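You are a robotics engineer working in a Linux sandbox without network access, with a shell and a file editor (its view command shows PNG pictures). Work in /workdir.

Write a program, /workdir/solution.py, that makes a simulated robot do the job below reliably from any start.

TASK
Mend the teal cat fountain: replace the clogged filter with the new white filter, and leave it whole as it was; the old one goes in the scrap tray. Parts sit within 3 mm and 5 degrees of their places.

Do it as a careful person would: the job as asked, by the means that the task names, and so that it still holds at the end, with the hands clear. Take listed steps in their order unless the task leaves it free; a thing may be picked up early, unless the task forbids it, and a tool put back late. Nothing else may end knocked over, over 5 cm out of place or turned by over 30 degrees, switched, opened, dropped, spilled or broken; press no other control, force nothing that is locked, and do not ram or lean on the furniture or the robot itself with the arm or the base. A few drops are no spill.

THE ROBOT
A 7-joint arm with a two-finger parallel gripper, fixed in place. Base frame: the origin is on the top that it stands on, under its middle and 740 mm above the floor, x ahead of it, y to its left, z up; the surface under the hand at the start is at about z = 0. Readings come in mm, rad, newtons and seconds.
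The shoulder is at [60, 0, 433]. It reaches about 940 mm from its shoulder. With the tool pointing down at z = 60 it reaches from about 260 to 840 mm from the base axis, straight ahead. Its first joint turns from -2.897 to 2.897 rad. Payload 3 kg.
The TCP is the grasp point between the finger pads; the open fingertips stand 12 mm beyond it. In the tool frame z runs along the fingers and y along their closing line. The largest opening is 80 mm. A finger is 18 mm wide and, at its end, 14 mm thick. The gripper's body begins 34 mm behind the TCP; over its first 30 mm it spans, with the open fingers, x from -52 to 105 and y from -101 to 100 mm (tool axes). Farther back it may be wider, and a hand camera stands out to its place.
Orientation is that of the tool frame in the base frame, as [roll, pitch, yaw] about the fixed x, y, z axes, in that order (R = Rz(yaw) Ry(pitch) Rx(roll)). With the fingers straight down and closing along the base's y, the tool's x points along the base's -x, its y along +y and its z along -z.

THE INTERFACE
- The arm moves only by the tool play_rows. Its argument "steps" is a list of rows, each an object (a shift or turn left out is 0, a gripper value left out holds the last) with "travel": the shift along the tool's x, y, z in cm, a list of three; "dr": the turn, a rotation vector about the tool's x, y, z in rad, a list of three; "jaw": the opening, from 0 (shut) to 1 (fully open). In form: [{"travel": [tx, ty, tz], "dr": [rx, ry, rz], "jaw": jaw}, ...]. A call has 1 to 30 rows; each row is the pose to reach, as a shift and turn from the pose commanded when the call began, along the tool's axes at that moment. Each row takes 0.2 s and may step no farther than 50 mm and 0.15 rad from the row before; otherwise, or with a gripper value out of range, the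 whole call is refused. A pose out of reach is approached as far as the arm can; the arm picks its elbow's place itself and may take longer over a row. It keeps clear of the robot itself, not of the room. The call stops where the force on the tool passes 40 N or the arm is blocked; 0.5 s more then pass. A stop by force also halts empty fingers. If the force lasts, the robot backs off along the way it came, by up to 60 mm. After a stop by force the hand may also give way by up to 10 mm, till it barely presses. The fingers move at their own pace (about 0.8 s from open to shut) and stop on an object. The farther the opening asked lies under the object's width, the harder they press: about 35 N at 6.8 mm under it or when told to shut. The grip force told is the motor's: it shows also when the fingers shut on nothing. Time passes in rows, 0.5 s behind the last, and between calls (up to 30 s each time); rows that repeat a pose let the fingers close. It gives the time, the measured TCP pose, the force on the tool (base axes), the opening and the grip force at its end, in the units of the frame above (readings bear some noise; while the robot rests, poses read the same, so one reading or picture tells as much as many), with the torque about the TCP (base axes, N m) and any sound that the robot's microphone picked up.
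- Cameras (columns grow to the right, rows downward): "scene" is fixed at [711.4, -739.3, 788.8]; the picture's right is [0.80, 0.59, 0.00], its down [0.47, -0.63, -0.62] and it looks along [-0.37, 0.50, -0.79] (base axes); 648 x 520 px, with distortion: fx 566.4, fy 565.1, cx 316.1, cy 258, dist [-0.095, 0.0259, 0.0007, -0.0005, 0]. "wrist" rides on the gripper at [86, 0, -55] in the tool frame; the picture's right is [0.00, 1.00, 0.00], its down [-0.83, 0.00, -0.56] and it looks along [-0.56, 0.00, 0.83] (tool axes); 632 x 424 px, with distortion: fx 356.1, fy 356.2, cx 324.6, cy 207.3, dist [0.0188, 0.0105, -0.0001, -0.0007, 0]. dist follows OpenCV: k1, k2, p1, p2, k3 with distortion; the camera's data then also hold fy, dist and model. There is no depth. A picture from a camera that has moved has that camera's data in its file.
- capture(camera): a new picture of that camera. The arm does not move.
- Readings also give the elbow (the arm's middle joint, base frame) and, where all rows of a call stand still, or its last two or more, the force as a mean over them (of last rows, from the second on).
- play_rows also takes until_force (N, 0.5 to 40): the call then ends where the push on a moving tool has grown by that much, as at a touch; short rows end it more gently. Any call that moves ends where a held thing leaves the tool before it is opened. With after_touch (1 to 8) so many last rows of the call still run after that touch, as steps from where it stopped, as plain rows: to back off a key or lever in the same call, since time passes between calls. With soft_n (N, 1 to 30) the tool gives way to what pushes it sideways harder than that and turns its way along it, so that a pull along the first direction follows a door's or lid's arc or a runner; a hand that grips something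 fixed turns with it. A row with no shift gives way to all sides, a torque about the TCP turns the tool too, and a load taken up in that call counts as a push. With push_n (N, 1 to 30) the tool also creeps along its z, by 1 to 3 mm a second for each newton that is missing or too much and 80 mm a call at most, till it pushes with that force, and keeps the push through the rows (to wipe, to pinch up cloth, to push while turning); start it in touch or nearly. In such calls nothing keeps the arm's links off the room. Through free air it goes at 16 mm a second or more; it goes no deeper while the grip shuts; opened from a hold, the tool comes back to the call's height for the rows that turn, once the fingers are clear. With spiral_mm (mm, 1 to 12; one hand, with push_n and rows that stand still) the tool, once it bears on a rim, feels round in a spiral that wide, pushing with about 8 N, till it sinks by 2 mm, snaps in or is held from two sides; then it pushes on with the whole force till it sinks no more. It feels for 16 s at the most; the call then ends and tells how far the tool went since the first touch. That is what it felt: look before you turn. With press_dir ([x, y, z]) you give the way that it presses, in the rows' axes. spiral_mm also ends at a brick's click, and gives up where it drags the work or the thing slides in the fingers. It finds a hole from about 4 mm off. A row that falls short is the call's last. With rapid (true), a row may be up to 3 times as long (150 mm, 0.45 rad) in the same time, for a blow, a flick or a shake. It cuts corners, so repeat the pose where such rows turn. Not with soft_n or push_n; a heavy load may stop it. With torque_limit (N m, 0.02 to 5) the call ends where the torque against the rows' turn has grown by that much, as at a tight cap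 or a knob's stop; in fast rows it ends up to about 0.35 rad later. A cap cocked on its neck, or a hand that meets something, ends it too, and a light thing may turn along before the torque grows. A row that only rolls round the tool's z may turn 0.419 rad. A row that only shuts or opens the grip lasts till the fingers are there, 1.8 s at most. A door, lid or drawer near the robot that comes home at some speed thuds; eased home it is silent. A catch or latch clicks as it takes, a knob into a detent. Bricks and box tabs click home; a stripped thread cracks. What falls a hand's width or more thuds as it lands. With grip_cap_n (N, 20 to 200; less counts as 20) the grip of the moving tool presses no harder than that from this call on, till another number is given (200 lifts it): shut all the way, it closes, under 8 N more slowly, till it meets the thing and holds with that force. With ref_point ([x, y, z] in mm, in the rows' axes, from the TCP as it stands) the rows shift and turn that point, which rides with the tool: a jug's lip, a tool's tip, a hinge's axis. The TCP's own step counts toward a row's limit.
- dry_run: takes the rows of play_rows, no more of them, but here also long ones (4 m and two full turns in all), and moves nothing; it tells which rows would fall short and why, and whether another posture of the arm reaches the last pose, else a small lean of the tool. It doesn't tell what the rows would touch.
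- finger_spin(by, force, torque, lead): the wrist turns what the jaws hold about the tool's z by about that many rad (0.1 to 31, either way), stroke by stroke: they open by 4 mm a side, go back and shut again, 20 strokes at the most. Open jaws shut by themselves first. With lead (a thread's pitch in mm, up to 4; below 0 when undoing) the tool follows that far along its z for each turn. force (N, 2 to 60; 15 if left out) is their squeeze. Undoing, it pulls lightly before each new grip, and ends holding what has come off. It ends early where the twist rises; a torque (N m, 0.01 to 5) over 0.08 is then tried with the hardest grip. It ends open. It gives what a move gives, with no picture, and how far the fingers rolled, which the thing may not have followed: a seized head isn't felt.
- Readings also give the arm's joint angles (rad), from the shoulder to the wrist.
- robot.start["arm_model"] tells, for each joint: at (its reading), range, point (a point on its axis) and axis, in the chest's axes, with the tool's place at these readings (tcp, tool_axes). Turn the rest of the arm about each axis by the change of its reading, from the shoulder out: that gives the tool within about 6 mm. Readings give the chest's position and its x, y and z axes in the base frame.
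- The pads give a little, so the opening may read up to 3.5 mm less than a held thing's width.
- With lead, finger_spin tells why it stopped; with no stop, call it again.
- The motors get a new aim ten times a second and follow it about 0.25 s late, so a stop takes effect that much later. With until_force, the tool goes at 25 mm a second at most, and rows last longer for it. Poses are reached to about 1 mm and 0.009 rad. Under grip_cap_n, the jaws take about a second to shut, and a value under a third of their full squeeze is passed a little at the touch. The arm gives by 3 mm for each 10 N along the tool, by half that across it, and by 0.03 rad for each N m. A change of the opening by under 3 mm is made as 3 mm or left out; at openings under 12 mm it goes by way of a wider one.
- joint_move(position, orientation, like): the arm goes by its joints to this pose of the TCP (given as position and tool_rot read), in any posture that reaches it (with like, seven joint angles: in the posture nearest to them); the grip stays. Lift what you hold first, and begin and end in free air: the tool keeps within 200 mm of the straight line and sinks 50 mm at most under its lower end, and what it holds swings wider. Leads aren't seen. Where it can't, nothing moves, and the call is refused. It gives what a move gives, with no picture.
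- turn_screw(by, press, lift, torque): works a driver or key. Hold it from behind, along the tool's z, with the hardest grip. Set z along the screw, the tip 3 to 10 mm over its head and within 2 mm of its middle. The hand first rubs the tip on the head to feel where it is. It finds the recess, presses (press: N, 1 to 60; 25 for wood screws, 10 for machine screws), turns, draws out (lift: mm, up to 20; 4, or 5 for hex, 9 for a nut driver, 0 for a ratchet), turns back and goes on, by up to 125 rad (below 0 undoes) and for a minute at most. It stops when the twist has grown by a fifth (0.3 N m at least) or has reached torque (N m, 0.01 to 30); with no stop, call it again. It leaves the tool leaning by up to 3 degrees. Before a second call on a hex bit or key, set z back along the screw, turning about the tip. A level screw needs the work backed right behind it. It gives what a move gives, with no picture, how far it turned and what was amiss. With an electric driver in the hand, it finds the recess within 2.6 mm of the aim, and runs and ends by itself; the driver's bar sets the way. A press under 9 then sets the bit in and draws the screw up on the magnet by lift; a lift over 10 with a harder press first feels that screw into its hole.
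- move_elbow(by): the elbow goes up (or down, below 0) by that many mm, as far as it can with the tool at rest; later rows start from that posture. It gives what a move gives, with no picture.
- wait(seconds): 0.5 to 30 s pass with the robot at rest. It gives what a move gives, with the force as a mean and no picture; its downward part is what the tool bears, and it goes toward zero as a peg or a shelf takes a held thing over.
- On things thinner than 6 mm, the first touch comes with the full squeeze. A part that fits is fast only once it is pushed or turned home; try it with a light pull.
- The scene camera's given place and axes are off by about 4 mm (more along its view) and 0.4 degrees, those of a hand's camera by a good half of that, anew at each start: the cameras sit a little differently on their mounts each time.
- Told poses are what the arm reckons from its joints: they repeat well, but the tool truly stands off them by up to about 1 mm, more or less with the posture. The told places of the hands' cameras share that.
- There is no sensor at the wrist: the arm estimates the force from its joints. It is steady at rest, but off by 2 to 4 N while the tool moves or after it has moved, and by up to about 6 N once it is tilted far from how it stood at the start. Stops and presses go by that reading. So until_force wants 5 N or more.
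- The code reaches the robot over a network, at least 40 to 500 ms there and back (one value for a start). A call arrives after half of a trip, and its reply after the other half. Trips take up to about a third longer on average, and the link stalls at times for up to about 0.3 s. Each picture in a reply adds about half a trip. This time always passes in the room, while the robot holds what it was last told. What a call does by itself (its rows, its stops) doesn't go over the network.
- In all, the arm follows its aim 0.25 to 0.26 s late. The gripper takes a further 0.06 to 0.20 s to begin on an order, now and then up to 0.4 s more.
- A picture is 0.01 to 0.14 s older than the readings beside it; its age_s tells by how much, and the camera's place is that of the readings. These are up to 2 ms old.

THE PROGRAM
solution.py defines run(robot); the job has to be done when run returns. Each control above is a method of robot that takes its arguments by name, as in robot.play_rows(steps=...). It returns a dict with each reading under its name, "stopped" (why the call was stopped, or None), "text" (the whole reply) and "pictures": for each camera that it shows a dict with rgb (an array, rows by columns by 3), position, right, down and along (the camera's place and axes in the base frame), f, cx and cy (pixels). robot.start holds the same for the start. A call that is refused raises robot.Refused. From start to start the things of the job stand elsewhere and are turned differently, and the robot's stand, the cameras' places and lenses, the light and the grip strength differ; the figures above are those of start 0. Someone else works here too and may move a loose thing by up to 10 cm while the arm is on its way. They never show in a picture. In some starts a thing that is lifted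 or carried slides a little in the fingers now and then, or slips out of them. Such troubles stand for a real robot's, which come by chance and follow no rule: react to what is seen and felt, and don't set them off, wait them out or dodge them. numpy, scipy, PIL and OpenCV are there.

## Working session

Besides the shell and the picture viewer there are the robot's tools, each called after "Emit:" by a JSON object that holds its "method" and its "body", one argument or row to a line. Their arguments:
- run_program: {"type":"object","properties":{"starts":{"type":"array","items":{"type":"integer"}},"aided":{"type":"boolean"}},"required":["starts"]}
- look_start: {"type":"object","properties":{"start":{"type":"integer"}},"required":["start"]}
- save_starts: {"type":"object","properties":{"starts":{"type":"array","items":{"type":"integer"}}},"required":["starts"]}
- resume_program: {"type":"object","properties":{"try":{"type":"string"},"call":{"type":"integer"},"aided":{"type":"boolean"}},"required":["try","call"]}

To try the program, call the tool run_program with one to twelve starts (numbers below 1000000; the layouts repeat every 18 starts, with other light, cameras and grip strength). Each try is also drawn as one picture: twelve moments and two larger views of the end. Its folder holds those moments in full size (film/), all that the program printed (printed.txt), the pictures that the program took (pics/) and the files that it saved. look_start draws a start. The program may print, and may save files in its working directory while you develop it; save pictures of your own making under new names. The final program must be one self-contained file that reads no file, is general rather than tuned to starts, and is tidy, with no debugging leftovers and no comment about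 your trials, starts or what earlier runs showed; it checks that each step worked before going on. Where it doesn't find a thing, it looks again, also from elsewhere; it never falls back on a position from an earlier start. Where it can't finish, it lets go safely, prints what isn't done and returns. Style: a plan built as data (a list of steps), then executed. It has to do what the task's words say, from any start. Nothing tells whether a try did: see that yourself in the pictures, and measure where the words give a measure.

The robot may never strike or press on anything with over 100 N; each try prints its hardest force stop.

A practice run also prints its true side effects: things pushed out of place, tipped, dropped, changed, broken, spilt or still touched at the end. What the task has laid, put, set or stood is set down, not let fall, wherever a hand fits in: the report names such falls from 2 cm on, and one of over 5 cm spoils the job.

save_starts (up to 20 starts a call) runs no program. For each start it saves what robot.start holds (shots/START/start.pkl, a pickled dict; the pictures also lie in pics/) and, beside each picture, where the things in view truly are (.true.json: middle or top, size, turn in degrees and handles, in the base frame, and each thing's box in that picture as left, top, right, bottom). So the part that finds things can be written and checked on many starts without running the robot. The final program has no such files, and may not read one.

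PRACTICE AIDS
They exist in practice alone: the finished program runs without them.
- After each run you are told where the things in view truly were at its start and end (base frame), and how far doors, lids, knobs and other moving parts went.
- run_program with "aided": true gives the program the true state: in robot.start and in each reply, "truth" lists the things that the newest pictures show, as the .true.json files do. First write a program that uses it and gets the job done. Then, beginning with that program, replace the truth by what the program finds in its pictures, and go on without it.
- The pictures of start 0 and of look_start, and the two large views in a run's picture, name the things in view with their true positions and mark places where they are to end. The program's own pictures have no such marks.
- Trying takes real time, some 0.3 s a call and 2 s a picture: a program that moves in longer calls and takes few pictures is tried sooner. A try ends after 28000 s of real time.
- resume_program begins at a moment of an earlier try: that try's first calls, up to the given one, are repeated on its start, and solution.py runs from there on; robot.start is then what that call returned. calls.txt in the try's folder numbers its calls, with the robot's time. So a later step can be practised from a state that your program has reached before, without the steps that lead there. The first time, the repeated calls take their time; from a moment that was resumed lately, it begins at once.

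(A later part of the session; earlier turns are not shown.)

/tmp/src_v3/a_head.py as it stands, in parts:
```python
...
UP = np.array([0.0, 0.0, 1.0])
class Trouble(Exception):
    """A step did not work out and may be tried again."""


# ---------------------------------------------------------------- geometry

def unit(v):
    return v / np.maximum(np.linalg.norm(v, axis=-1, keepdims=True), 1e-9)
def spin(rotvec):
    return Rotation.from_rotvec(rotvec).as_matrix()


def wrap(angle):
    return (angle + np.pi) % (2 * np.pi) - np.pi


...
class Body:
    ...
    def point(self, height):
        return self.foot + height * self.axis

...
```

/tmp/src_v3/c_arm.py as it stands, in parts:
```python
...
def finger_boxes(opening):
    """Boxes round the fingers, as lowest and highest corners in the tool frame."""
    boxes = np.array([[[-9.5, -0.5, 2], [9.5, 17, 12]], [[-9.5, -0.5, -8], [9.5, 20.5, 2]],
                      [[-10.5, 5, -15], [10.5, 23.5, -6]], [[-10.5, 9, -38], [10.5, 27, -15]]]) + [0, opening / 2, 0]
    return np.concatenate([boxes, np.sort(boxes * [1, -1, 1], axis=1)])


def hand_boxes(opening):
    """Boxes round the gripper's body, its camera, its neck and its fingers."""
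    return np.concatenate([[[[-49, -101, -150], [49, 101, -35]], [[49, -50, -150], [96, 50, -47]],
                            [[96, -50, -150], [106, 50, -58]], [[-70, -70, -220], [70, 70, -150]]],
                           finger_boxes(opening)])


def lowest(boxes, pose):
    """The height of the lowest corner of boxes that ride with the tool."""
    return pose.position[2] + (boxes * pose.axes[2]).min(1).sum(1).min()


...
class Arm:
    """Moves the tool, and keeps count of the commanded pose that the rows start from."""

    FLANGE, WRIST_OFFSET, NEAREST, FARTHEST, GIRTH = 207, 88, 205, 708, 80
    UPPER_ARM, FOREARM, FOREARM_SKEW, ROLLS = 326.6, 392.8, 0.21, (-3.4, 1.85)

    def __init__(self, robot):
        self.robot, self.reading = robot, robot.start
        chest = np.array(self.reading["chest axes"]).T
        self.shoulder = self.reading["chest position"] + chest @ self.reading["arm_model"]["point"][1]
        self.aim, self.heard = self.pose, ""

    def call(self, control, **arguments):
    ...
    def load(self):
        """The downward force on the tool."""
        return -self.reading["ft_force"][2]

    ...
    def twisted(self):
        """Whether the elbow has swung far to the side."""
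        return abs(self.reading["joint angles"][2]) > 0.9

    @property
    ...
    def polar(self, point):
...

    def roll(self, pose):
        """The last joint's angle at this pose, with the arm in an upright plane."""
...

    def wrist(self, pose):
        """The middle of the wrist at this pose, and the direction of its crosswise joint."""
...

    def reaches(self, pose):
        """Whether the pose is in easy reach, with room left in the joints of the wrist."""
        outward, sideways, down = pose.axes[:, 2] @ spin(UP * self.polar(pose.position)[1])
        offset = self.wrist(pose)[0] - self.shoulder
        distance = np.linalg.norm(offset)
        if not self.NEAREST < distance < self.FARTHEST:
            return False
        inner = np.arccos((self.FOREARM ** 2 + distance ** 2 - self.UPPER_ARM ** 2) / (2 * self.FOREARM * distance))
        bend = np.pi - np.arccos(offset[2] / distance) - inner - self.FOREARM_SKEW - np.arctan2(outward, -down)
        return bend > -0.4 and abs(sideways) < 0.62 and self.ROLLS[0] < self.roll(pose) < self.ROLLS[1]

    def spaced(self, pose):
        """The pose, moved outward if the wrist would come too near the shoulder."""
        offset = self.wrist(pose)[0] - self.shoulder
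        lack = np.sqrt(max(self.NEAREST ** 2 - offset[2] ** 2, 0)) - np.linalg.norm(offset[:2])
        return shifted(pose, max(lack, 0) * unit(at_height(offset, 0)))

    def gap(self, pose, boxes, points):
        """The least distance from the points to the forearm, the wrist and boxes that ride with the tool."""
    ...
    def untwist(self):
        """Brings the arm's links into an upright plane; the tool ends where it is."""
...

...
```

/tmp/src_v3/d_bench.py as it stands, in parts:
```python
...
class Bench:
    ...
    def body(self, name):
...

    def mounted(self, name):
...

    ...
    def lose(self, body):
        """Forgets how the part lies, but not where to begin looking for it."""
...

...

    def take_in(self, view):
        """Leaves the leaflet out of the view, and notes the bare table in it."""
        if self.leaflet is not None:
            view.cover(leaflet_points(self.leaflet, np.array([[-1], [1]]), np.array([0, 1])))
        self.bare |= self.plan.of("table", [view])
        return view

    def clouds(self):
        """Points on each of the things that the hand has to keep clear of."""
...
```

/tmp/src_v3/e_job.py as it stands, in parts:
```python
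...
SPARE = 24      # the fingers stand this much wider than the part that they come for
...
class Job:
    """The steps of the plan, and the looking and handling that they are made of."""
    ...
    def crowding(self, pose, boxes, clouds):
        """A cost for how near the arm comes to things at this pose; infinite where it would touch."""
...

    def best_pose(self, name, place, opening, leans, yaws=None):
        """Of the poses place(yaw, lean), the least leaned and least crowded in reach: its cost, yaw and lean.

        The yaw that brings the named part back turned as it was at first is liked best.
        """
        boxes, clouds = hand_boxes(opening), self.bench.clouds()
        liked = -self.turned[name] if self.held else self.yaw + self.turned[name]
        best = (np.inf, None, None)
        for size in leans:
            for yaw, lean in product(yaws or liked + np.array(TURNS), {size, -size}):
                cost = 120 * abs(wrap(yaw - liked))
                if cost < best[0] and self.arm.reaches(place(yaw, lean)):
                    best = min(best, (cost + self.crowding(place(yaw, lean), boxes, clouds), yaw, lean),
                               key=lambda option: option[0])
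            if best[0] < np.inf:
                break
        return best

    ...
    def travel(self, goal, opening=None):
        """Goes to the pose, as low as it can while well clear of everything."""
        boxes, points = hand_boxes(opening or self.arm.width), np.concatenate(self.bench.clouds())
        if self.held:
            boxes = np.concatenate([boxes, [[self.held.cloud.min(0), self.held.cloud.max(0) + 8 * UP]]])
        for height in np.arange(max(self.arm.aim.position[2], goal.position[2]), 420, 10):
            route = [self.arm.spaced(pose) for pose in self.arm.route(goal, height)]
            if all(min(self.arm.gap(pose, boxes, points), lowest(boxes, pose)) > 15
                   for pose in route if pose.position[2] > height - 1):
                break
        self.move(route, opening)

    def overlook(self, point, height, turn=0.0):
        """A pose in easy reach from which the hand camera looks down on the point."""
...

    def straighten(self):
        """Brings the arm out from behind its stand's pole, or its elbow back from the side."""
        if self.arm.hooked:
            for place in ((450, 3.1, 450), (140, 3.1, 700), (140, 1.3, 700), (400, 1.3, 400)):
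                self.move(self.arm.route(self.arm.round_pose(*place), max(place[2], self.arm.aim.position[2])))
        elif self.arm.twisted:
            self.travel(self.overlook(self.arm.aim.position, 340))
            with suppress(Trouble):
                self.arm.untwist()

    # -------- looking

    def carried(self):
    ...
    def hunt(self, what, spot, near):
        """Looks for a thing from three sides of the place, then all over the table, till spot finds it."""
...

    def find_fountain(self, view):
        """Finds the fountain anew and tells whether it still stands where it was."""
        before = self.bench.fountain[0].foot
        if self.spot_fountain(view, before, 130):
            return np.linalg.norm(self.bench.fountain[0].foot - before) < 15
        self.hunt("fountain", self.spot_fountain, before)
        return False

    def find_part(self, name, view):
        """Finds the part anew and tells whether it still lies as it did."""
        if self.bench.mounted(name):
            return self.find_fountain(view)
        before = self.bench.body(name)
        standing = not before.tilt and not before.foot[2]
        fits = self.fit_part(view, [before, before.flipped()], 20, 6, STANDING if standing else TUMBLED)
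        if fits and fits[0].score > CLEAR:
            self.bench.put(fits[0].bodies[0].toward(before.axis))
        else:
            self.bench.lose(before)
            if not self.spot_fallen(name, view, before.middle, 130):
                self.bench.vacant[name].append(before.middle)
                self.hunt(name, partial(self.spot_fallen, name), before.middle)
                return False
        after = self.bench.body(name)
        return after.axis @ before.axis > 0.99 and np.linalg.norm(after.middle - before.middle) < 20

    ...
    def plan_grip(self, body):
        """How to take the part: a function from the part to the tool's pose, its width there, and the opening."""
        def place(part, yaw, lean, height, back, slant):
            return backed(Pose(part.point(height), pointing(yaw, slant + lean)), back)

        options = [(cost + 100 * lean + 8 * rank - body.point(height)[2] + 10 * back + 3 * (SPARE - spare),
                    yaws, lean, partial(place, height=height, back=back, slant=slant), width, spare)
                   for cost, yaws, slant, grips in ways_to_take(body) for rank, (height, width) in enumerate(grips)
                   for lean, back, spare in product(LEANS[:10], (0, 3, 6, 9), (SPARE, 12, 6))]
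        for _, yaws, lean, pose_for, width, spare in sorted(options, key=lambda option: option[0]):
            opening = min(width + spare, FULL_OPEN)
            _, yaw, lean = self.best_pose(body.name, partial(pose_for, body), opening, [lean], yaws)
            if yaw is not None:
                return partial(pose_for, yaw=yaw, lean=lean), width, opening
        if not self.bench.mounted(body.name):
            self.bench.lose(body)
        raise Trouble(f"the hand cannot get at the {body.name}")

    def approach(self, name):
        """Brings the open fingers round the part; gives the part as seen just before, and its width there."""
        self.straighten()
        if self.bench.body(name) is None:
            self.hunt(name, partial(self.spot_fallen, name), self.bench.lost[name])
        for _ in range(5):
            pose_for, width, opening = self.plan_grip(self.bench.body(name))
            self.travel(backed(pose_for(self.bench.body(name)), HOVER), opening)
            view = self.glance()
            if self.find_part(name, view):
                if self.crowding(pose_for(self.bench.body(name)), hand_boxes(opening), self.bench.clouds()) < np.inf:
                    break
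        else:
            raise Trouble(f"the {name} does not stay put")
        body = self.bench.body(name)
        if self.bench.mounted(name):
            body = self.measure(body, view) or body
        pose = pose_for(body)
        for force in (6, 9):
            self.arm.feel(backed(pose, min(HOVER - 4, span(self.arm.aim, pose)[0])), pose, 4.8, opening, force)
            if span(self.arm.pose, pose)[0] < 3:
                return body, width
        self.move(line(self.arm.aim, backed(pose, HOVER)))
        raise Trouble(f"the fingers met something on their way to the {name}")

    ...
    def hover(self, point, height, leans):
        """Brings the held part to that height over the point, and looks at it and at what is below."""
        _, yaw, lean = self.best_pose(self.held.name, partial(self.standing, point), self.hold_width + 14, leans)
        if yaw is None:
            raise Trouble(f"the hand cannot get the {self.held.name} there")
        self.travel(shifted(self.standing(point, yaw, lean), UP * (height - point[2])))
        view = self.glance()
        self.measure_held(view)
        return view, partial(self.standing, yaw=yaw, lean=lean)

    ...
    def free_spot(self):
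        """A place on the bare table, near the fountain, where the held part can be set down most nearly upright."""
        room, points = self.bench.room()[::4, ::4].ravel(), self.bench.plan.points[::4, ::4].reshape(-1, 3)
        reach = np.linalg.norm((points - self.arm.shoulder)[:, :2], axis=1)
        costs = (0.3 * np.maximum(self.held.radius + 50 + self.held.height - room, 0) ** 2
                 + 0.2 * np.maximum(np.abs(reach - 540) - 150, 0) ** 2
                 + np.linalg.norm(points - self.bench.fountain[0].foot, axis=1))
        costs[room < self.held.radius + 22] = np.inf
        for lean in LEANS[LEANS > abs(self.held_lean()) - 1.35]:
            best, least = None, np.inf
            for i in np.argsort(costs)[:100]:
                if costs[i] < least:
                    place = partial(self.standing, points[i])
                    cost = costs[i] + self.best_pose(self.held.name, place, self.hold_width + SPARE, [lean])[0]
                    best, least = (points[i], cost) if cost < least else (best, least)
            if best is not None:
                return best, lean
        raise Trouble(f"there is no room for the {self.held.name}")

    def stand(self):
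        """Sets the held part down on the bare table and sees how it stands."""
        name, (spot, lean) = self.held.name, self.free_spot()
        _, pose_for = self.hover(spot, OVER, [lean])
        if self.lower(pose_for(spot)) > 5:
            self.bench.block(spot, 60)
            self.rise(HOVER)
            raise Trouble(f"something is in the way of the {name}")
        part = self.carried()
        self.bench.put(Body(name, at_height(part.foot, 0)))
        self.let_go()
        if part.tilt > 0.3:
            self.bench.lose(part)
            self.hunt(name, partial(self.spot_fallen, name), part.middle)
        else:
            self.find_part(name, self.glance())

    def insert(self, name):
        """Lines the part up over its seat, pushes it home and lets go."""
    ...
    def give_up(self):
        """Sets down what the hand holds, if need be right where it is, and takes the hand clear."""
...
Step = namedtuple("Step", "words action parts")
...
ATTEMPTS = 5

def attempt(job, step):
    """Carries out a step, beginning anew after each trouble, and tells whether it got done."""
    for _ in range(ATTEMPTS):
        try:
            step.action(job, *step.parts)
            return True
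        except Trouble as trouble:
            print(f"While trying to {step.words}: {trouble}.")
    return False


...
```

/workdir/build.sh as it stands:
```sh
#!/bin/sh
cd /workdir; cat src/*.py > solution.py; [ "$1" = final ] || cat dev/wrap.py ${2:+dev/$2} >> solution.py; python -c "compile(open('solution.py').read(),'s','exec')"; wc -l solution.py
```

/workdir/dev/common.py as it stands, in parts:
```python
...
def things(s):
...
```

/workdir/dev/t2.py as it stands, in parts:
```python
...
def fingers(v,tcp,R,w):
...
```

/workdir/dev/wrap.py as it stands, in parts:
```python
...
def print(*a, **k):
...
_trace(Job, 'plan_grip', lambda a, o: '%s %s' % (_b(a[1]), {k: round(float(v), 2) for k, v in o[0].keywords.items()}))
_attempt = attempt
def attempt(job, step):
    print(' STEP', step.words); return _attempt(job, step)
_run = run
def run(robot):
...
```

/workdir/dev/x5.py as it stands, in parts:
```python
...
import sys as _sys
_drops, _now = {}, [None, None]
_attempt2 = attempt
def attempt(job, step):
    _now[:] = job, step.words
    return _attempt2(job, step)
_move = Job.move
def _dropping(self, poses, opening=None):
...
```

```bash
cd /workdir && cat > /tmp/q2.py <<'E'
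import sys; sys.path.insert(0,'dev')
from common import *
print(things(0)['white filter'])
for s in range(18):
    t=things(s); o=[]
    st=pickle.load(open(f'shots/{s}/start.pkl','rb'))
    for n in ('cat fountain basin','white filter','scrap'):
        if n in t:
            p=np.array(next(v for k,v in t[n].items() if k in ('middle','top','center','centre'))); o.append('%s %s d%.0f'%(n[:5],p[:2],np.hypot(p[0]-60,p[1])))
    print(s,*o,np.array(st['position']),np.array(st['joint angles']))
E
python /tmp/q2.py; sed -n 41,75p runs/031_start27/trace.txt | cut -c1-220
```

```text
{'name': 'white filter', 'centre': [458.0, -277.0, 16.0], 'size': [45.0, 45.0, 32.0], 'yaw': -38.0, 'tilt': 0, 'foot_top_z': [0.0, 32.0], 'box': [365, 300, 398, 336]}
0 cat f [ 299. -180.] d299 white [ 458. -277.] d485 scrap [ 623. -351.] d663 [ 400.4 -339.2  318.1] [-0.78 -0.04 -0.    2.43  0.    0.74 -0.78]
1 cat f [319. 564.] d621 white [563. 569.] d759 scrap [434. 712.] d804 [ 97.  439.3 274.8] [ 1.35 -0.04  0.14  2.59  0.01  0.6   1.48]
2 cat f [274. 327.] d391 white [426. 481.] d604 scrap [331. 603.] d661 [472.2 250.8 347.2] [ 0.5  -0.08  0.05  2.4   0.01  0.83  0.55]
3 cat f [143. 520.] d527 white [163. 297.] d314 scrap [361. 256.] d395 [230.6 427.2 316.3] [ 1.14 -0.09  0.05  2.5   0.01  0.73  1.19]
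4 cat f [237. 351.] d393 white [355. 477.] d561 scrap [483. 594.] d729 [322.5 281.2 317.9] [ 0.77 -0.31  0.06  2.73  0.03  0.72  0.8 ]
5 cat f [423. 129.] d385 white [631.  78.] d576 scrap [776. 119.] d726 [476.5  92.4 315.2] [ 0.18 -0.18  0.04  2.61  0.01  0.71  0.21]
6 cat f [285. 325.] d395 white [545. 631.] d796 scrap [408. 720.] d800 [ 18.4 502.2 338. ] [ 1.48 -0.01  0.18  2.34  0.    0.81  1.65]
7 cat f [204. 650.] d666 white [258. 168.] d260 scrap [234. 422.] d456 [ 25.6 486.4 299.3] [1.64 0.02 0.   2.42 0.   0.7  1.64]
8 cat f [435.  39.] d377 white [747.  24.] d687 scrap [861. 110.] d809 [484.9  -8.8 300.9] [ 0.05 -0.15 -0.08  2.62 -0.02  0.67 -0.01]
9 cat f [352.  -1.] d292 white [558. 173.] d527 scrap [575.  24.] d516 [437.4 169.4 306. ] [ 0.38 -0.2   0.04  2.66  0.01  0.68  0.41]
10 cat f [266. 347.] d404 white [355. 635.] d700 scrap [197. 765.] d777 [  3.8 558.5 257.4] [ 2.13  0.32 -0.46  2.17  0.23  0.69  1.51]
11 cat f [296. 450.] d508 white [444. 622.] d731 scrap [265. 788.] d814 [321.8 347.7 348.4] [ 0.91 -0.22  0.02  2.55  0.01  0.81  0.92]
12 cat f [453.  86.] d402 white [492. 301.] d527 scrap [727. 230.] d706 [435.1 349.  343.9] [0.74 0.01 0.   2.3  0.   0.83 0.75]
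13 cat f [293. 363.] d431 white [487. 453.] d623 scrap [393. 659.] d738 [126.7 474.9 292.5] [1.43 0.02 0.   2.45 0.   0.67 1.43]
14 cat f [279. 434.] d486 white [509. 537.] d700 scrap [445. 678.] d780 [435.7 341.6 335.6] [0.73 0.01 0.01 2.33 0.   0.81 0.74]
15 cat f [225. 571.] d594 white [ 67. 377.] d377 scrap [298. 191.] d305 [283.4 393.7 286.3] [ 1.02 -0.04  0.03  2.54  0.    0.64  1.05]
16 cat f [259. 450.] d492 white [454. 497.] d634 scrap [486. 667.] d791 [114.9 522.5 357.5] [1.46 0.02 0.01 2.24 0.   0.88 1.47]
17 cat f [325. 451.] d523 white [525. 439.] d639 scrap [361. 701.] d763 [330.6 325.2 280.3] [ 0.85 -0.11  0.03  2.64  0.01  0.61  0.87]
  #9 t34  n22  p [404.9, -0.1, 339.8] rot [-3.14, 0.0, 3.14] q [ 0.9 -0.8 -1.   2.8 -0.8  1.   0.6] F [ 2.6 -2.4 -1.4] w 80.1  
  #10 t37 joint_move n0  p [405.0, -0.2, 339.8] rot [-3.14, 0.0, 3.14] q [-0.  -0.5  0.   2.8  0.   0.8  0. ] F [-0.7 -0.9 -0.4] w 80.1  
    plan_grip spout [352.1  -1.2  96.9] tilt 0.0 head 0 {'height': 14.0, 'back': 0.0, 'slant': 0.0, 'yaw': -0.0, 'lean': 0.0} 0.1s
  #11 t41  n11  p [351.7, -1.1, 160.8] rot [-3.14, 0.0, -3.14] q [-1.4 -0.7  1.8  2.9  1.5  0.7 -1. ] F [ 0.5 -1.3  2. ] w 54.9  
  #12 pic wrist
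    search n1 r20 basin [351.9  -2.   -0.3] tilt 0.0 head 60 col 0.17 [0.74, 0.74, 0.47] 0.4s
    search n1 r6 spout [350.9  -1.6  96.7] tilt 1.9 head -26 col 1.00 [0.65, 0.65, 0.65] 0.1s
  #13 t45  n11 {'until_force': 6} p [351.0, -1.9, 110.2] rot [-3.14, 0.0, -3.14] q [-1.6 -0.8  2.1  2.8  1.7  0.7 -1.1] F [ 0.4 -1.5 -0.5] w 54.9  
  #14 t46  n2  p [350.9, -1.9, 110.2] rot [-3.14, 0.0, -3.14] q [-1.6 -0.8  2.1  2.8  1.7  0.7 -1.1] F [ 0.5 -1.5 -0.6] w 33.9  
  #15 t48  n2  p [350.9, -2.0, 110.3] rot [-3.14, 0.0, -3.14] q [-1.6 -0.8  2.1  2.8  1.7  0.7 -1.1] F [ 0.3 -1.7 -0.5] w 30.9  
  #16 t49  n2  p [350.9, -2.0, 110.3] rot [-3.14, 0.0, -3.14] q [-1.6 -0.8  2.1  2.8  1.7  0.7 -1.1] F [ 0.3 -1.8 -0.6] w 30.6  
  #17 t51  n6  p [350.9, -2.2, 118.7] rot [-3.14, 0.0, -3.14] q [-1.6 -0.8  2.   2.8  1.7  0.7 -1.1] F [ 0.3 -3.1 -1.4] w 30.6  {'heard': 'pop'}
    free_spot (array([ 504. , -180.1,    0. ]), np.float64(0.0)) 0.4s
  #18 t56  n19  p [502.7, -180.3, 37.5] rot [-3.14, 0.03, -3.14] q [-2.4 -1.2  2.2  2.2  1.6  0.8 -1.4] F [ 0.1 -0.9 -0.2] w 30.6  
  #19 pic wrist
    measure_held HELD spout [-1.6  0.1 14. ] lean 0.1 agree 0.76 0.3s
  #20 t60  n12 {'until_force': 6} p [502.5, -179.9, 13.6] rot [-3.14, -0.0, -3.14] q [-2.4 -1.2  2.3  2.1  1.6  0.8 -1.4] F [ 1.6 -1.3 -0.2] w 30.6 stopped in row 12: touch 
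    lower short -0.5 0.0s
  #21 t61  n2  p [502.5, -179.9, 13.6] rot [-3.14, -0.0, -3.14] q [-2.4 -1.2  2.3  2.1  1.6  0.8 -1.4] F [ 1.6 -1.3 -0.3] w 44.7  
  #22 t63  n3  p [501.9, -180.4, 63.6] rot [-3.14, -0.0, -3.14] q [-2.4 -1.1  2.2  2.2  1.5  0.8 -1.3] F [ 0.5 -0.4 -2.1] w 44.7  
  #23 pic wrist
    search n2 r20 spout [ 503.4 -180.    -0.2] tilt 0.0 head -148 col 1.00 [0.77, 0.77, 0.77] 0.2s
 STEP take off the dish
  #24 t67  n17  p [502.3, -180.5, 340.2] rot [-3.14, 0.0, 2.75] q [-1.9 -1.   1.4  2.3  1.   1.2 -0.7] F [ 1.2 -0.7  0.6] w 44.7  
  #25 t71 joint_move n0  p [503.0, -180.5, 340.0] rot [3.14, 0.0, 2.75] q [-0.4 -0.1  0.   2.4  0.   0.8 -0. ] F [ 0.2  0.1 -0.2] w 44.7  
    plan_grip dish [351.9  -2.   74.8] tilt 0.0 head 0 {'height': 16.0, 'back': 0.0, 'slant': 0.0, 'yaw': -0.0, 'lean': 0.0} 0.1s
  #26 t78  n20  p [351.3, -2.4, 140.8] rot [-3.14, -0.0, 3.14] q [-1.5 -0.7  2.   2.9  1.6  0.6 -1. ] F [-0.7 -2.8 -0.9] w 56.7  
  #27 pic wrist
    search n1 r20 basin [352.2  -1.8  -0.2] tilt 0.0 head 17 col 0.19 [0.71, 0.71, 0.33] 0.4s
    search n1 r6 dish [352.2  -1.8  74.6] tilt 0.2 head 42 col 0.99 [0.72, 0.72, 0.46] 0.1s
  #28 t81  n11 {'until_force': 6} p [351.1, -1.7, 90.8] rot [-3.14, -0.0, 3.14] q [-1.7 -0.8  2.2  2.8  1.8  0.7 -1.2] F [ 1.5 -2.9 -0.7] w 56.7  
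  #29 t83  n2  p [351.2, -1.7, 90.9] rot [-3.14, -0.0, 3.14] q [-1.7 -0.8  2.2  2.8  1.8  0.7 -1.2] F [ 1.4 -3.  -0.9] w 35.7  
  #30 t84  n2  p [351.1, -1.6, 90.9] rot [-3.14, -0.0, 3.14] q [-1.7 -0.8  2.2  2.8  1.8  0.7 -1.2] F [ 1.3 -2.6  0.3] w 32.7  
  #31 t85  n2  p [351.1, -1.6, 90.9] rot [-3.14, -0.0, 3.14] q [-1.7 -0.8  2.2  2.8  1.8  0.7 -1.2] F [ 1.4 -2.6 -0.5] w 32.7  
  #32 t87  n6  p [351.5, -1.9, 98.6] rot [-3.14, -0.0, 3.14] q [-1.7 -0.8  2.2  2.8  1.8  0.6 -1.2] F [ 1.4 -2.  -1. ] w 32.7  
```

```bash
cd /workdir && grep -n "DROP pump" -A75 runs/031_start24/trace.txt | cut -c1-230 | grep -v "search n[0-9]* r\(90\|6\) "
```

```text
115:DROP pump cover [410.2 291.8  94.7] fountain [285.1 325.4   0. ]
116-  #56 t117  n2  p [410.3, 291.9, 123.4] rot [3.14, 0.0, -0.65] q [ 0.3  0.4  0.3  2.5 -0.5  0.3 -1.5] F [ 0.  -0.4  0.5] w 68.7  
117-  #57 t118  n3  p [410.3, 291.9, 123.4] rot [3.14, 0.0, -0.65] q [ 0.3  0.4  0.3  2.5 -0.5  0.3 -1.5] F [ 0.1 -0.6  0.6] w 68.7  
118-  #58 t120  n2  p [410.3, 291.8, 123.4] rot [3.14, 0.0, -0.65] q [ 0.3  0.4  0.3  2.5 -0.5  0.3 -1.5] F [ 0.  -0.5  0.5] w 0.0  
119-While trying to take off the pump cover: the pump cover slipped out of the fingers.
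120-  #59 t125  n22  p [410.5, 291.7, 230.1] rot [3.14, 0.0, -2.34] q [ 0.3  0.1  0.4  2.5 -0.1  0.5 -0. ] F [ 0.6 -0.2  1.4] w 79.8  
121-  #60 t126  n4  p [410.1, 291.9, 230.0] rot [3.14, 0.0, -2.44] q [ 0.3  0.1  0.4  2.6 -0.1  0.5  0.1] F [0.8 0.  1. ] w 79.8  
122-  #61 pic wrist
123-    search n32 r276 pump cover [396.6 286.4  -1. ] tilt 2.7 head -53 col 1.00 [0.55, 0.45, 0.37] 21.2s
125-    plan_grip pump cover [397.2 285.7   0. ] tilt 0.0 head 0 {'height': 29.0, 'back': 0.0, 'slant': 0.0, 'yaw': 1.25, 'lean': 0.0} 0.0s
126-  #62 t152  n15  p [396.6, 285.8, 79.2] rot [3.14, 0.0, -1.88] q [ 0.5  0.6  0.1  2.5 -0.5  0.1 -0.2] F [-0.1  0.2  0.5] w 79.8  
127-  #63 pic wrist
128-    search n2 r20 pump cover [397.6 285.6  -0.1] tilt 0.0 head -45 col 1.00 [0.64, 0.64, 0.64] 0.3s
129-  #64 t155  n11 {'until_force': 6} p [397.2, 285.8, 28.8] rot [3.14, 0.0, -1.88] q [ 0.6  0.7  0.   2.4 -0.5  0.  -0.2] F [1.1 0.2 0.4] w 79.8  
130-  #65 t161  n2  p [395.3, 287.1, 28.8] rot [3.13, 0.0, -1.89] q [ 0.6  0.7  0.   2.4 -0.5  0.  -0.2] F [-3.9  4.1  1.7] w 64.7  
131-  #66 t167  n2  p [395.8, 287.1, 29.3] rot [3.12, 0.0, -1.9] q [ 0.6  0.7  0.1  2.4 -0.5  0.  -0.2] F [-3.5  3.5  2.6] w 64.4  
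132-  #67 t172  n2  p [396.0, 287.0, 29.3] rot [3.12, 0.0, -1.89] q [ 0.6  0.7  0.1  2.4 -0.5  0.  -0.2] F [-1.8  3.   1.8] w 64.4  
133-  #68 t174  n2  p [396.1, 287.1, 29.5] rot [3.12, 0.0, -1.9] q [ 0.5  0.7  0.1  2.4 -0.5  0.  -0.2] F [ 1.5 -0.3 -0.1] w 80.0  
134-  #69 t175  n3  p [397.4, 285.7, 79.0] rot [3.14, 0.0, -1.89] q [ 0.5  0.6  0.1  2.5 -0.5  0.1 -0.2] F [ 1.3 -0.1 -0.4] w 80.0  
135-While trying to take off the pump cover: the fingers missed the pump cover.
136-    plan_grip pump cover [397.6 285.6   0. ] tilt 0.0 head 0 {'height': 29.0, 'back': 0.0, 'slant': 0.0, 'yaw': 1.25, 'lean': 0.0} 0.0s
137-  #70 t177  n6  p [397.9, 285.0, 79.4] rot [-3.14, -0.01, -1.89] q [ 0.5  0.6  0.1  2.5 -0.5  0.1 -0.2] F [ 1.6 -0.1  0.7] w 80.0  
138-  #71 pic wrist
139-    search n2 r20 pump cover [400.3 285.2  -0.1] tilt 0.0 head -30 col 1.00 [0.63, 0.63, 0.63] 0.3s
140-    plan_grip pump cover [400.3 285.2   0. ] tilt 0.0 head 0 {'height': 29.0, 'back': 0.0, 'slant': 0.0, 'yaw': 2.3, 'lean': 0.0} 0.1s
141-  #72 t182  n17  p [400.5, 284.8, 78.9] rot [3.14, -0.0, -0.84] q [ 0.3  0.6  0.3  2.4 -0.8  0.2 -1. ] F [ 2.6 -0.2  1.7] w 80.0  
142-  #73 pic wrist
143-    search n2 r20 pump cover [400.1 285.2   0. ] tilt 0.0 head -125 col 1.00 [0.61, 0.61, 0.61] 0.3s
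144-  #74 t185  n11 {'until_force': 6} p [400.6, 284.7, 29.0] rot [3.14, -0.0, -0.84] q [ 0.4  0.7  0.1  2.3 -0.9  0.1 -0.9] F [ 1.6 -1.   0.7] w 80.0  
145-  #75 t186  n2  p [400.5, 284.6, 29.0] rot [3.14, -0.0, -0.84] q [ 0.4  0.7  0.1  2.3 -0.9  0.1 -0.9] F [ 1.6 -1.1  0.8] w 58.9  
146-  #76 t188  n2  p [400.5, 284.7, 28.9] rot [3.14, -0.0, -0.84] q [ 0.4  0.7  0.1  2.3 -0.9  0.1 -0.9] F [ 1.6 -1.1  0.7] w 56.5  
147-  #77 t189  n2  p [400.5, 284.7, 28.9] rot [3.14, -0.0, -0.84] q [ 0.4  0.7  0.1  2.3 -0.9  0.1 -0.9] F [ 1.8 -1.   0.8] w 56.3  
148-  #78 t191  n6  p [401.3, 284.6, 36.9] rot [3.14, -0.0, -0.84] q [ 0.4  0.7  0.1  2.4 -0.9  0.1 -0.9] F [ 2.8  0.2 -0.1] w 56.3  
149-    free_spot (array([480.2, 251.9,   0. ]), np.float64(0.0)) 0.0s
150-  #79 t192  n22  p [400.2, 285.0, 122.7] rot [-3.14, -0.01, -0.83] q [ 0.2  0.5  0.4  2.5 -0.7  0.3 -1.1] F [-0.2  1.1  0.8] w 15.1 stopped in row 4: the held thing left the tool; the commanded pose is now the measured one 
151-While trying to take off the pump cover: the pump cover slipped out of the fingers.
152-  #80 t197  n22  p [400.2, 285.2, 229.7] rot [-3.14, 0.0, -2.36] q [ 0.   0.1  0.6  2.6 -0.1  0.5  0. ] F [1.4 0.  0.4] w 80.0  
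153-  #81 t201  n17  p [400.1, 285.1, 229.9] rot [-3.14, 0.0, 2.54] q [ 0.2  0.1  0.5  2.6 -0.1  0.5  1.4] F [1.3 0.2 0.7] w 80.0  
154-  #82 pic wrist
155-    search n32 r276 pump cover [398.1 279.8   0. ] tilt 2.7 head 34 col 1.00 [0.49, 0.38, 0.37] 21.9s
165-    plan_grip pump cover [398.9 280.3   0. ] tilt 0.0 head 0 {'height': 29.0, 'back': 0.0, 'slant': 0.0, 'yaw': 2.3, 'lean': 0.0} 0.0s
166-  #83 t236  n22  p [398.9, 281.9, 230.1] rot [3.14, -0.0, -1.59] q [ 0.   0.1  0.7  2.6 -0.1  0.5 -0.8] F [1.1 1.5 0.6] w 80.0  
167-  #84 t241  n19  p [398.5, 280.1, 78.7] rot [3.14, -0.0, -0.84] q [ 0.3  0.6  0.3  2.4 -0.8  0.2 -1. ] F [0.6 0.  0.5] w 80.0  
168-  #85 pic wrist
169-    search n2 r20 pump cover [399.5 280.9   0.1] tilt 0.0 head -136 col 1.00 [0.67, 0.67, 0.67] 0.2s
170-  #86 t244  n11 {'until_force': 6} p [399.5, 280.9, 29.4] rot [3.14, -0.0, -0.84] q [ 0.4  0.7  0.1  2.3 -0.9  0.1 -0.9] F [ 0.  -0.4  0.9] w 80.0  
171-  #87 t246  n2  p [399.4, 280.9, 29.4] rot [3.14, -0.0, -0.84] q [ 0.4  0.7  0.1  2.3 -0.9  0.1 -0.9] F [ 0.  -0.2  1. ] w 58.9  
172-  #88 t247  n2  p [399.4, 280.9, 29.3] rot [3.14, -0.0, -0.84] q [ 0.4  0.7  0.1  2.3 -0.9  0.1 -0.9] F [ 0.1 -0.1  1. ] w 56.0  
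173-  #89 t248  n2  p [399.4, 280.9, 29.3] rot [3.14, -0.0, -0.84] q [ 0.4  0.7  0.1  2.3 -0.9  0.1 -0.9] F [-0.1 -0.3  1.2] w 55.7  
174-  #90 t250  n6  p [399.3, 281.2, 36.8] rot [3.14, -0.0, -0.84] q [ 0.4  0.7  0.1  2.4 -0.9  0.1 -0.9] F [1.1 0.1 0.4] w 55.7  
175-    free_spot (array([480.2, 251.9,   0. ]), np.float64(0.0)) 0.0s
176-  #91 t255  n22  p [480.4, 251.8, 54.0] rot [-3.14, 0.0, 0.2] q [-0.1  0.8  0.4  2.2 -1.   0.4 -2.1] F [1.2 0.4 0.1] w 55.7  
177-  #92 pic wrist
178-    measure_held HELD pump cover [ 0.1 -0.4 29.5] lean -0.2 agree 0.68 0.5s
179-  #93 t259  n12 {'until_force': 6} p [480.2, 251.5, 29.5] rot [-3.14, 0.0, 0.21] q [-0.   0.8  0.4  2.2 -1.1  0.3 -2. ] F [ 0.5 -0.5  1.5] w 55.7 stopped in row 12: touch 
180-    lower short 0.0 0.0s
181-  #94 t260  n2  p [480.2, 251.5, 29.5] rot [-3.14, 0.0, 0.21] q [-0.   0.8  0.4  2.2 -1.1  0.3 -2. ] F [ 0.7 -0.6  0.9] w 69.9  
182-  #95 t261  n3  p [479.7, 250.9, 79.7] rot [-3.14, -0.0, 0.21] q [-0.1  0.7  0.5  2.3 -1.   0.4 -2.1] F [1.9 0.3 0.3] w 69.9  
183-  #96 pic wrist
184-    search n2 r20 pump cover [480.5 251.8  -0. ] tilt 0.0 head 44 col 0.99 [0.67, 0.67, 0.67] 0.3s
185- STEP put the clogged filter in the scrap tray
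186-    plan_grip clogged filter [285.1 325.4   7. ] tilt 0.0 head 0 {'height': 30.0, 'back': 0.0, 'slant': 0.0, 'yaw': 0.99, 'lean': 0.0} 0.1s
187-  #97 t267  n22  p [317.8, 321.0, 97.3] rot [3.14, 0.0, -1.76] q [ 0.6  0.5  0.1  2.6 -0.6  0.1 -0.1] F [ 0.6 -0.5  0. ] w 69.9  
188-  #98 t270  n10  p [285.6, 325.8, 86.4] rot [3.14, 0.0, -2.15] q [ 0.8  0.5  0.   2.6 -0.4  0.   0.3] F [0.6 0.2 0.6] w 69.9  
189-  #99 pic wrist
190-    search n1 r20 basin [289.1 324.2   0.1] tilt 0.0 head 96 col 0.68 [0.49, 0.49, 0.48] 0.3s
```

```bash
cd /workdir && python - <<'E'
import re
def sub(f,a,b,n=1):
    s=open(f).read(); assert s.count(a)==n,(f,a,s.count(a)); open(f,'w').write(s.replace(a,b))
A='src/c_arm.py'; J='src/e_job.py'; H='src/a_head.py'
sub(A,'''    FLANGE, WRIST_OFFSET, NEAREST, FARTHEST, GIRTH = 207, 88, 205, 708, 80
''','''    FLANGE, WRIST_OFFSET, NEAREST, FOLDED, FARTHEST, GIRTH = 207, 88, 205, 218, 708, 80
''')
sub(A,'''        """Whether the elbow has swung far to the side."""
        return abs(self.reading["joint angles"][2]) > 0.9
''','''        """Whether the upper arm or the forearm has rolled far to the side."""
        return abs(self.reading["joint angles"][2]) > 0.9 or abs(self.reading["joint angles"][4]) > 1.2
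''')
sub(A,'''    def reaches(self, pose):
        """Whether the pose is in easy reach, with room left in the joints of the wrist."""
        outward, sideways, down = pose.axes[:, 2] @ spin(UP * self.polar(pose.position)[1])
        offset = self.wrist(pose)[0] - self.shoulder
        distance = np.linalg.norm(offset)
        if not self.NEAREST < distance < self.FARTHEST:
            return False
        inner = np.arccos((self.FOREARM ** 2 + distance ** 2 - self.UPPER_ARM ** 2) / (2 * self.FOREARM * distance))
        bend = np.pi - np.arccos(offset[2] / distance) - inner - self.FOREARM_SKEW - np.arctan2(outward, -down)
        return bend > -0.4 and abs(sideways) < 0.62 and self.ROLLS[0] < self.roll(pose) < self.ROLLS[1]
''','''    def bend(self, pose):
        """The angle between the forearm and the tool at this pose."""
        outward, _, up = pose.axes[:, 2] @ spin(UP * self.polar(pose.position)[1])
        offset = self.wrist(pose)[0] - self.shoulder
        distance = np.linalg.norm(offset)
        cosine = (self.FOREARM ** 2 + distance ** 2 - self.UPPER_ARM ** 2) / (2 * self.FOREARM * distance)
        forearm = np.pi - np.arccos(offset[2] / distance) - np.arccos(min(cosine, 1)) - self.FOREARM_SKEW
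        return forearm - np.arctan2(outward, -up)

    def reaches(self, pose):
        """Whether the pose is in easy reach, with room left in the joints of the wrist."""
        sideways = pose.axes[:, 2] @ spin(UP * self.polar(pose.position)[1])[:, 1]
        return (self.NEAREST < np.linalg.norm(self.wrist(pose)[0] - self.shoulder) < self.FARTHEST
                and abs(sideways) < 0.62 and self.ROLLS[0] < self.roll(pose) < self.ROLLS[1] and self.bend(pose) > -0.4)

    def twists(self, poses):
        """Whether the tool rolls far on this way while it is in line with the forearm, which then rolls along."""
        rolls = np.abs(np.diff([self.roll(pose) for pose in poses]))
        return sum(roll for roll, pose in zip(rolls, poses) if self.bend(pose) < 0.27) > 0.9
''')
sub(A,'self.NEAREST ** 2 - offset[2] ** 2','self.FOLDED ** 2 - offset[2] ** 2')
sub(J,'''            if all(min(self.arm.gap(pose, boxes, points), lowest(boxes, pose)) > 15
                   for pose in route if pose.position[2] > height - 1):
                break
''','''            level = [pose for pose in route if pose.position[2] > height - 1]
            if not self.arm.twists(level) and all(min(self.arm.gap(pose, boxes, points), lowest(boxes, pose)) > 15
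                                                  for pose in level):
                break
''')
sub(J,'''        elif self.arm.twisted:
            self.travel(self.overlook(self.arm.aim.position, 340))
            with suppress(Trouble):
                self.arm.untwist()
''','''        elif self.arm.twisted:
            with suppress(Trouble):
                self.travel(self.overlook(self.arm.aim.position, 340))
            if self.arm.pose.position[2] > 180:
                with suppress(Trouble):
                    self.arm.untwist()
''')
sub(J,'''    def best_pose(self, name, place, opening, leans, yaws=None):''','''    def best_pose(self, name, place, boxes, leans, yaws=None):''')
sub(J,'''        boxes, clouds = hand_boxes(opening), self.bench.clouds()
        liked''','''        clouds = self.bench.clouds()
        liked''')
sub(J,'''            _, yaw, lean = self.best_pose(body.name, partial(pose_for, body), opening, [lean], yaws)
''','''            boxes = hand_boxes(opening, width + 6)
            _, yaw, lean = self.best_pose(body.name, partial(pose_for, body), boxes, [lean], yaws)
''')
sub(J,'''            if self.find_part(name, view):
                if self.crowding(pose_for(self.bench.body(name)), hand_boxes(opening), self.bench.clouds()) < np.inf:
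                    break
''','''            if self.find_part(name, view):
                boxes = hand_boxes(opening, width + 6)
                if self.crowding(pose_for(self.bench.body(name)), boxes, self.bench.clouds()) < np.inf:
                    break
''')
sub(J,'''        _, yaw, lean = self.best_pose(self.held.name, partial(self.standing, point), self.hold_width + 14, leans)
''','''        boxes = hand_boxes(self.hold_width + 14)
        _, yaw, lean = self.best_pose(self.held.name, partial(self.standing, point), boxes, leans)
''')
sub(J,'''        costs[room < self.held.radius + 22] = np.inf
''','''        costs[room < self.held.radius + 22] = np.inf
        boxes = hand_boxes(self.hold_width + SPARE)
''')
sub(J,'''                    place = partial(self.standing, points[i])
                    cost = costs[i] + self.best_pose(self.held.name, place, self.hold_width + SPARE, [lean])[0]
''','''                    cost = costs[i] + self.best_pose(self.held.name, partial(self.standing, points[i]), boxes, [lean])[0]
''')
sub(A,'''def hand_boxes(opening):
    """Boxes round the gripper's body, its camera, its neck and its fingers."""''','''def hand_boxes(*openings):
    """Boxes round the gripper's body, its camera, its neck and its fingers at each of the openings."""''')
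sub(A,'''                           finger_boxes(opening)])
''','''                           *map(finger_boxes, openings)])
''')
sub(H,'''    """A step did not work out and may be tried again."""
''','''    """A step did not work out and may be tried again."""


class Buried(Exception):
    """A part has fallen into the basin and a mounted one is in the way; the arguments are their names."""
''')
sub(J,'''        if not self.bench.mounted(body.name):
            self.bench.lose(body)
        raise Trouble(f"the hand cannot get at the {body.name}")
''','''        if not self.bench.mounted(body.name):
            self.bench.lose(body)
            if self.bench.in_basin(body.middle) and self.bench.fountain[-1].name in ("dish", "riser pipe"):
                raise Buried(body.name, self.bench.fountain[-1].name)
        raise Trouble(f"the hand cannot get at the {body.name}")
''')
sub('src/d_bench.py','''    def take_in(self, view):''','''    def in_basin(self, point):
        basin = self.fountain[0]
        return point[2] < basin.height and np.linalg.norm((point - basin.foot)[:2]) < basin.radius

    def take_in(self, view):''')
s=open(J).read()
i=s.index('def attempt(job, step):')
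s=s[:i]+'''def detour(part, above):
    """The steps that get a part out of the basin from under another."""
    return [Step(f"take off the {above}", Job.set_aside, (above,)),
            Step(f"get the {part} out of the basin", Job.set_aside, (part,)),
            Step(f"fit the {above}", Job.fit, (above,))]


def carry_out(job, steps):
    """Carries out the steps, each one anew after a trouble, and gives those that are left undone."""
    for number, step in enumerate(steps):
        for _ in range(ATTEMPTS):
            try:
                step.action(job, *step.parts)
                break
            except Buried as buried:
                left = carry_out(job, detour(*buried.args))
                if left:
                    return left + steps[number:]
            except Trouble as trouble:
                print(f"While trying to {step.words}: {trouble}.")
                with suppress(Trouble):
                    job.straighten()
        else:
            return steps[number:]
    return []


def run(robot):
    job = Job(robot)
    left = carry_out(job, PLAN)
    if left:
        job.give_up()
        print("Not done: " + "; ".join(step.words for step in left) + ".")
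    else:
        print("The fountain is whole with the white filter in it; the clogged one is in the scrap tray.")
'''
open(J,'w').write(s)
sub('dev/wrap.py','''_attempt = attempt
def attempt(job, step):
    print(' STEP', step.words); return _attempt(job, step)
''','''_now = [None, None]
def _told(step):
    def action(job, *a):
        if _now[1] != step.words: print(' STEP', step.words)
        _now[:] = job, step.words
        return step.action(job, *a)
    return step._replace(action=action)
PLAN = [_told(s) for s in PLAN]
_detour = detour
def detour(*a):
    print('DETOUR', a); return [_told(s) for s in _detour(*a)]
''')
sub('dev/x5.py','''_drops, _now = {}, [None, None]
_attempt2 = attempt
def attempt(job, step):
    _now[:] = job, step.words
    return _attempt2(job, step)
''','''_drops = {}
''')
E
./build.sh dev x5.py; cat /tmp/t1.py | head -30
```

```text
1556 solution.py
from common import *
class R:
    start=pickle.load(open('/workdir/shots/5/start.pkl','rb'))
job=Job(R); arm=job.arm
# bend check against logged joints
for run in ('023_start26','023_start19','022_start0'):
    for n,kw,o in pickle.load(open(f'/workdir/runs/{run}/log.pkl','rb'))[1::12]:
        if 'position' in o:
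            pose=Pose(np.array(o['position']),Rotation.from_euler('xyz',o['tool_rot']).as_matrix())
            outward, sideways, down = pose.axes[:, 2] @ spin(UP * arm.polar(pose.position)[1]); off=arm.wrist(pose)[0]-arm.shoulder; d=np.linalg.norm(off)
            inner = np.arccos((arm.FOREARM ** 2 + d ** 2 - arm.UPPER_ARM ** 2) / (2 * arm.FOREARM * d))
            print('%.2f/%.2f%s'%(np.pi-np.arccos(off[2]/d)-inner-.21-np.arctan2(outward,-down),o['joint angles'][5],'' if arm.reaches(pose) else 'X'),end=' ')
a=Pose(np.array([500,100,50.]),pointing(3.3,.7)); b=Pose(np.array([450,-200,50.]),pointing(-.4,-.9)); P=arm.arc(a,b)
print(span(P[-1],b),span(P[0],a),max(span(x,y)[1] for x,y in zip(P,P[1:])),len(P),min(lowest(hand_boxes(30),p) for p in P))
for s in sorted(int(x) for x in os.listdir('/workdir/shots')):
    R.start=pickle.load(open(f'/workdir/shots/{s}/start.pkl','rb'))
    if Arm(R).hooked: print('hooked',s)
for lean,yaw in ((0.4,0),(0,0),(0,np.pi),(-.87,np.pi)):
    body=Body('white filter',[0,0,23.5],[-1,0,0]); pose=Pose(body.middle,pointing(yaw,lean))
    job.held=squared(body.moved(-pose.position).moved(turn=pose.axes.T)); print(lean,yaw,job.held_lean(),job.held.foot)
```

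```bash
cd /workdir && python - <<'E'
def sub(f,a,b,n=1):
    s=open(f).read(); assert s.count(a)==n,(f,a,s.count(a)); open(f,'w').write(s.replace(a,b))
A='src/c_arm.py'; J='src/e_job.py'; H='src/a_head.py'
sub(H,'''class Buried(Exception):
    """A part has fallen into the basin and a mounted one is in the way; the arguments are their names."""''','''class Buried(Trouble):
    """A part has fallen into the basin and a mounted one is over it; the arguments are their names."""''')
sub(J,'''                self.hunt(name, partial(self.spot_fallen, name), before.middle)
''','''                self.find_lost(name)
''')
sub(J,'''            self.hunt(name, partial(self.spot_fallen, name), self.bench.lost[name])
''','''            self.find_lost(name)
''')
sub(J,'''            self.hunt(name, partial(self.spot_fallen, name), part.middle)
''','''            self.find_lost(name)
''')
sub(J,'''    def find_fountain(self, view):''','''    def find_lost(self, name):
        """Looks for a part from where it was last; one that shows nowhere may be under the dish."""
        try:
            self.hunt(name, partial(self.spot_fallen, name), self.bench.lost[name])
        except Trouble as trouble:
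            if self.bench.fountain[-1].name == "dish":
                raise Buried(name, "dish") from trouble
            raise

    def find_fountain(self, view):''')
E
./build.sh dev x5.py
cat > /tmp/mv.py <<'E'
import glob,pickle,numpy as np
n=0
for f in sorted(glob.glob('/workdir/runs/*/log.pkl')):
    log=pickle.load(open(f,'rb')); last={}; n+=1; hand=None; near={}
    for k,(c,kw,r) in enumerate(log):
        if 'position' in r:
            hand=np.array(r['position'])
            for nm,(p,_) in last.items():
                if np.linalg.norm(hand-p)<60: near[nm]=True
        tr=r.get('truth')
        if not tr: continue
        for t in (tr if isinstance(tr,list) else tr.get('things',[])):
            p=np.array(t.get('centre') or t.get('top')); nm=t['name']
            if nm in last and np.linalg.norm(p-last[nm][0])>8 and not near.get(nm): print(f[14:26],k,nm,last[nm],p)
            if nm in last and np.linalg.norm(p-last[nm][0])>8: near[nm]=np.linalg.norm(hand-p)<60
            last[nm]=(p,k)
print(n)
E
python /tmp/mv.py | head -40
```

```text
1565 solution.py
022_start10/ 75 white filter (array([355., 635.,  16.]), 74) [424. 616.  16.]
023_start27/ 103 white filter (array([554., 168.,  16.]), 102) [502. 156.  16.]
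031_start24/ 113 white filter (array([545., 631.,  16.]), 112) [490. 631.  16.]
36
```

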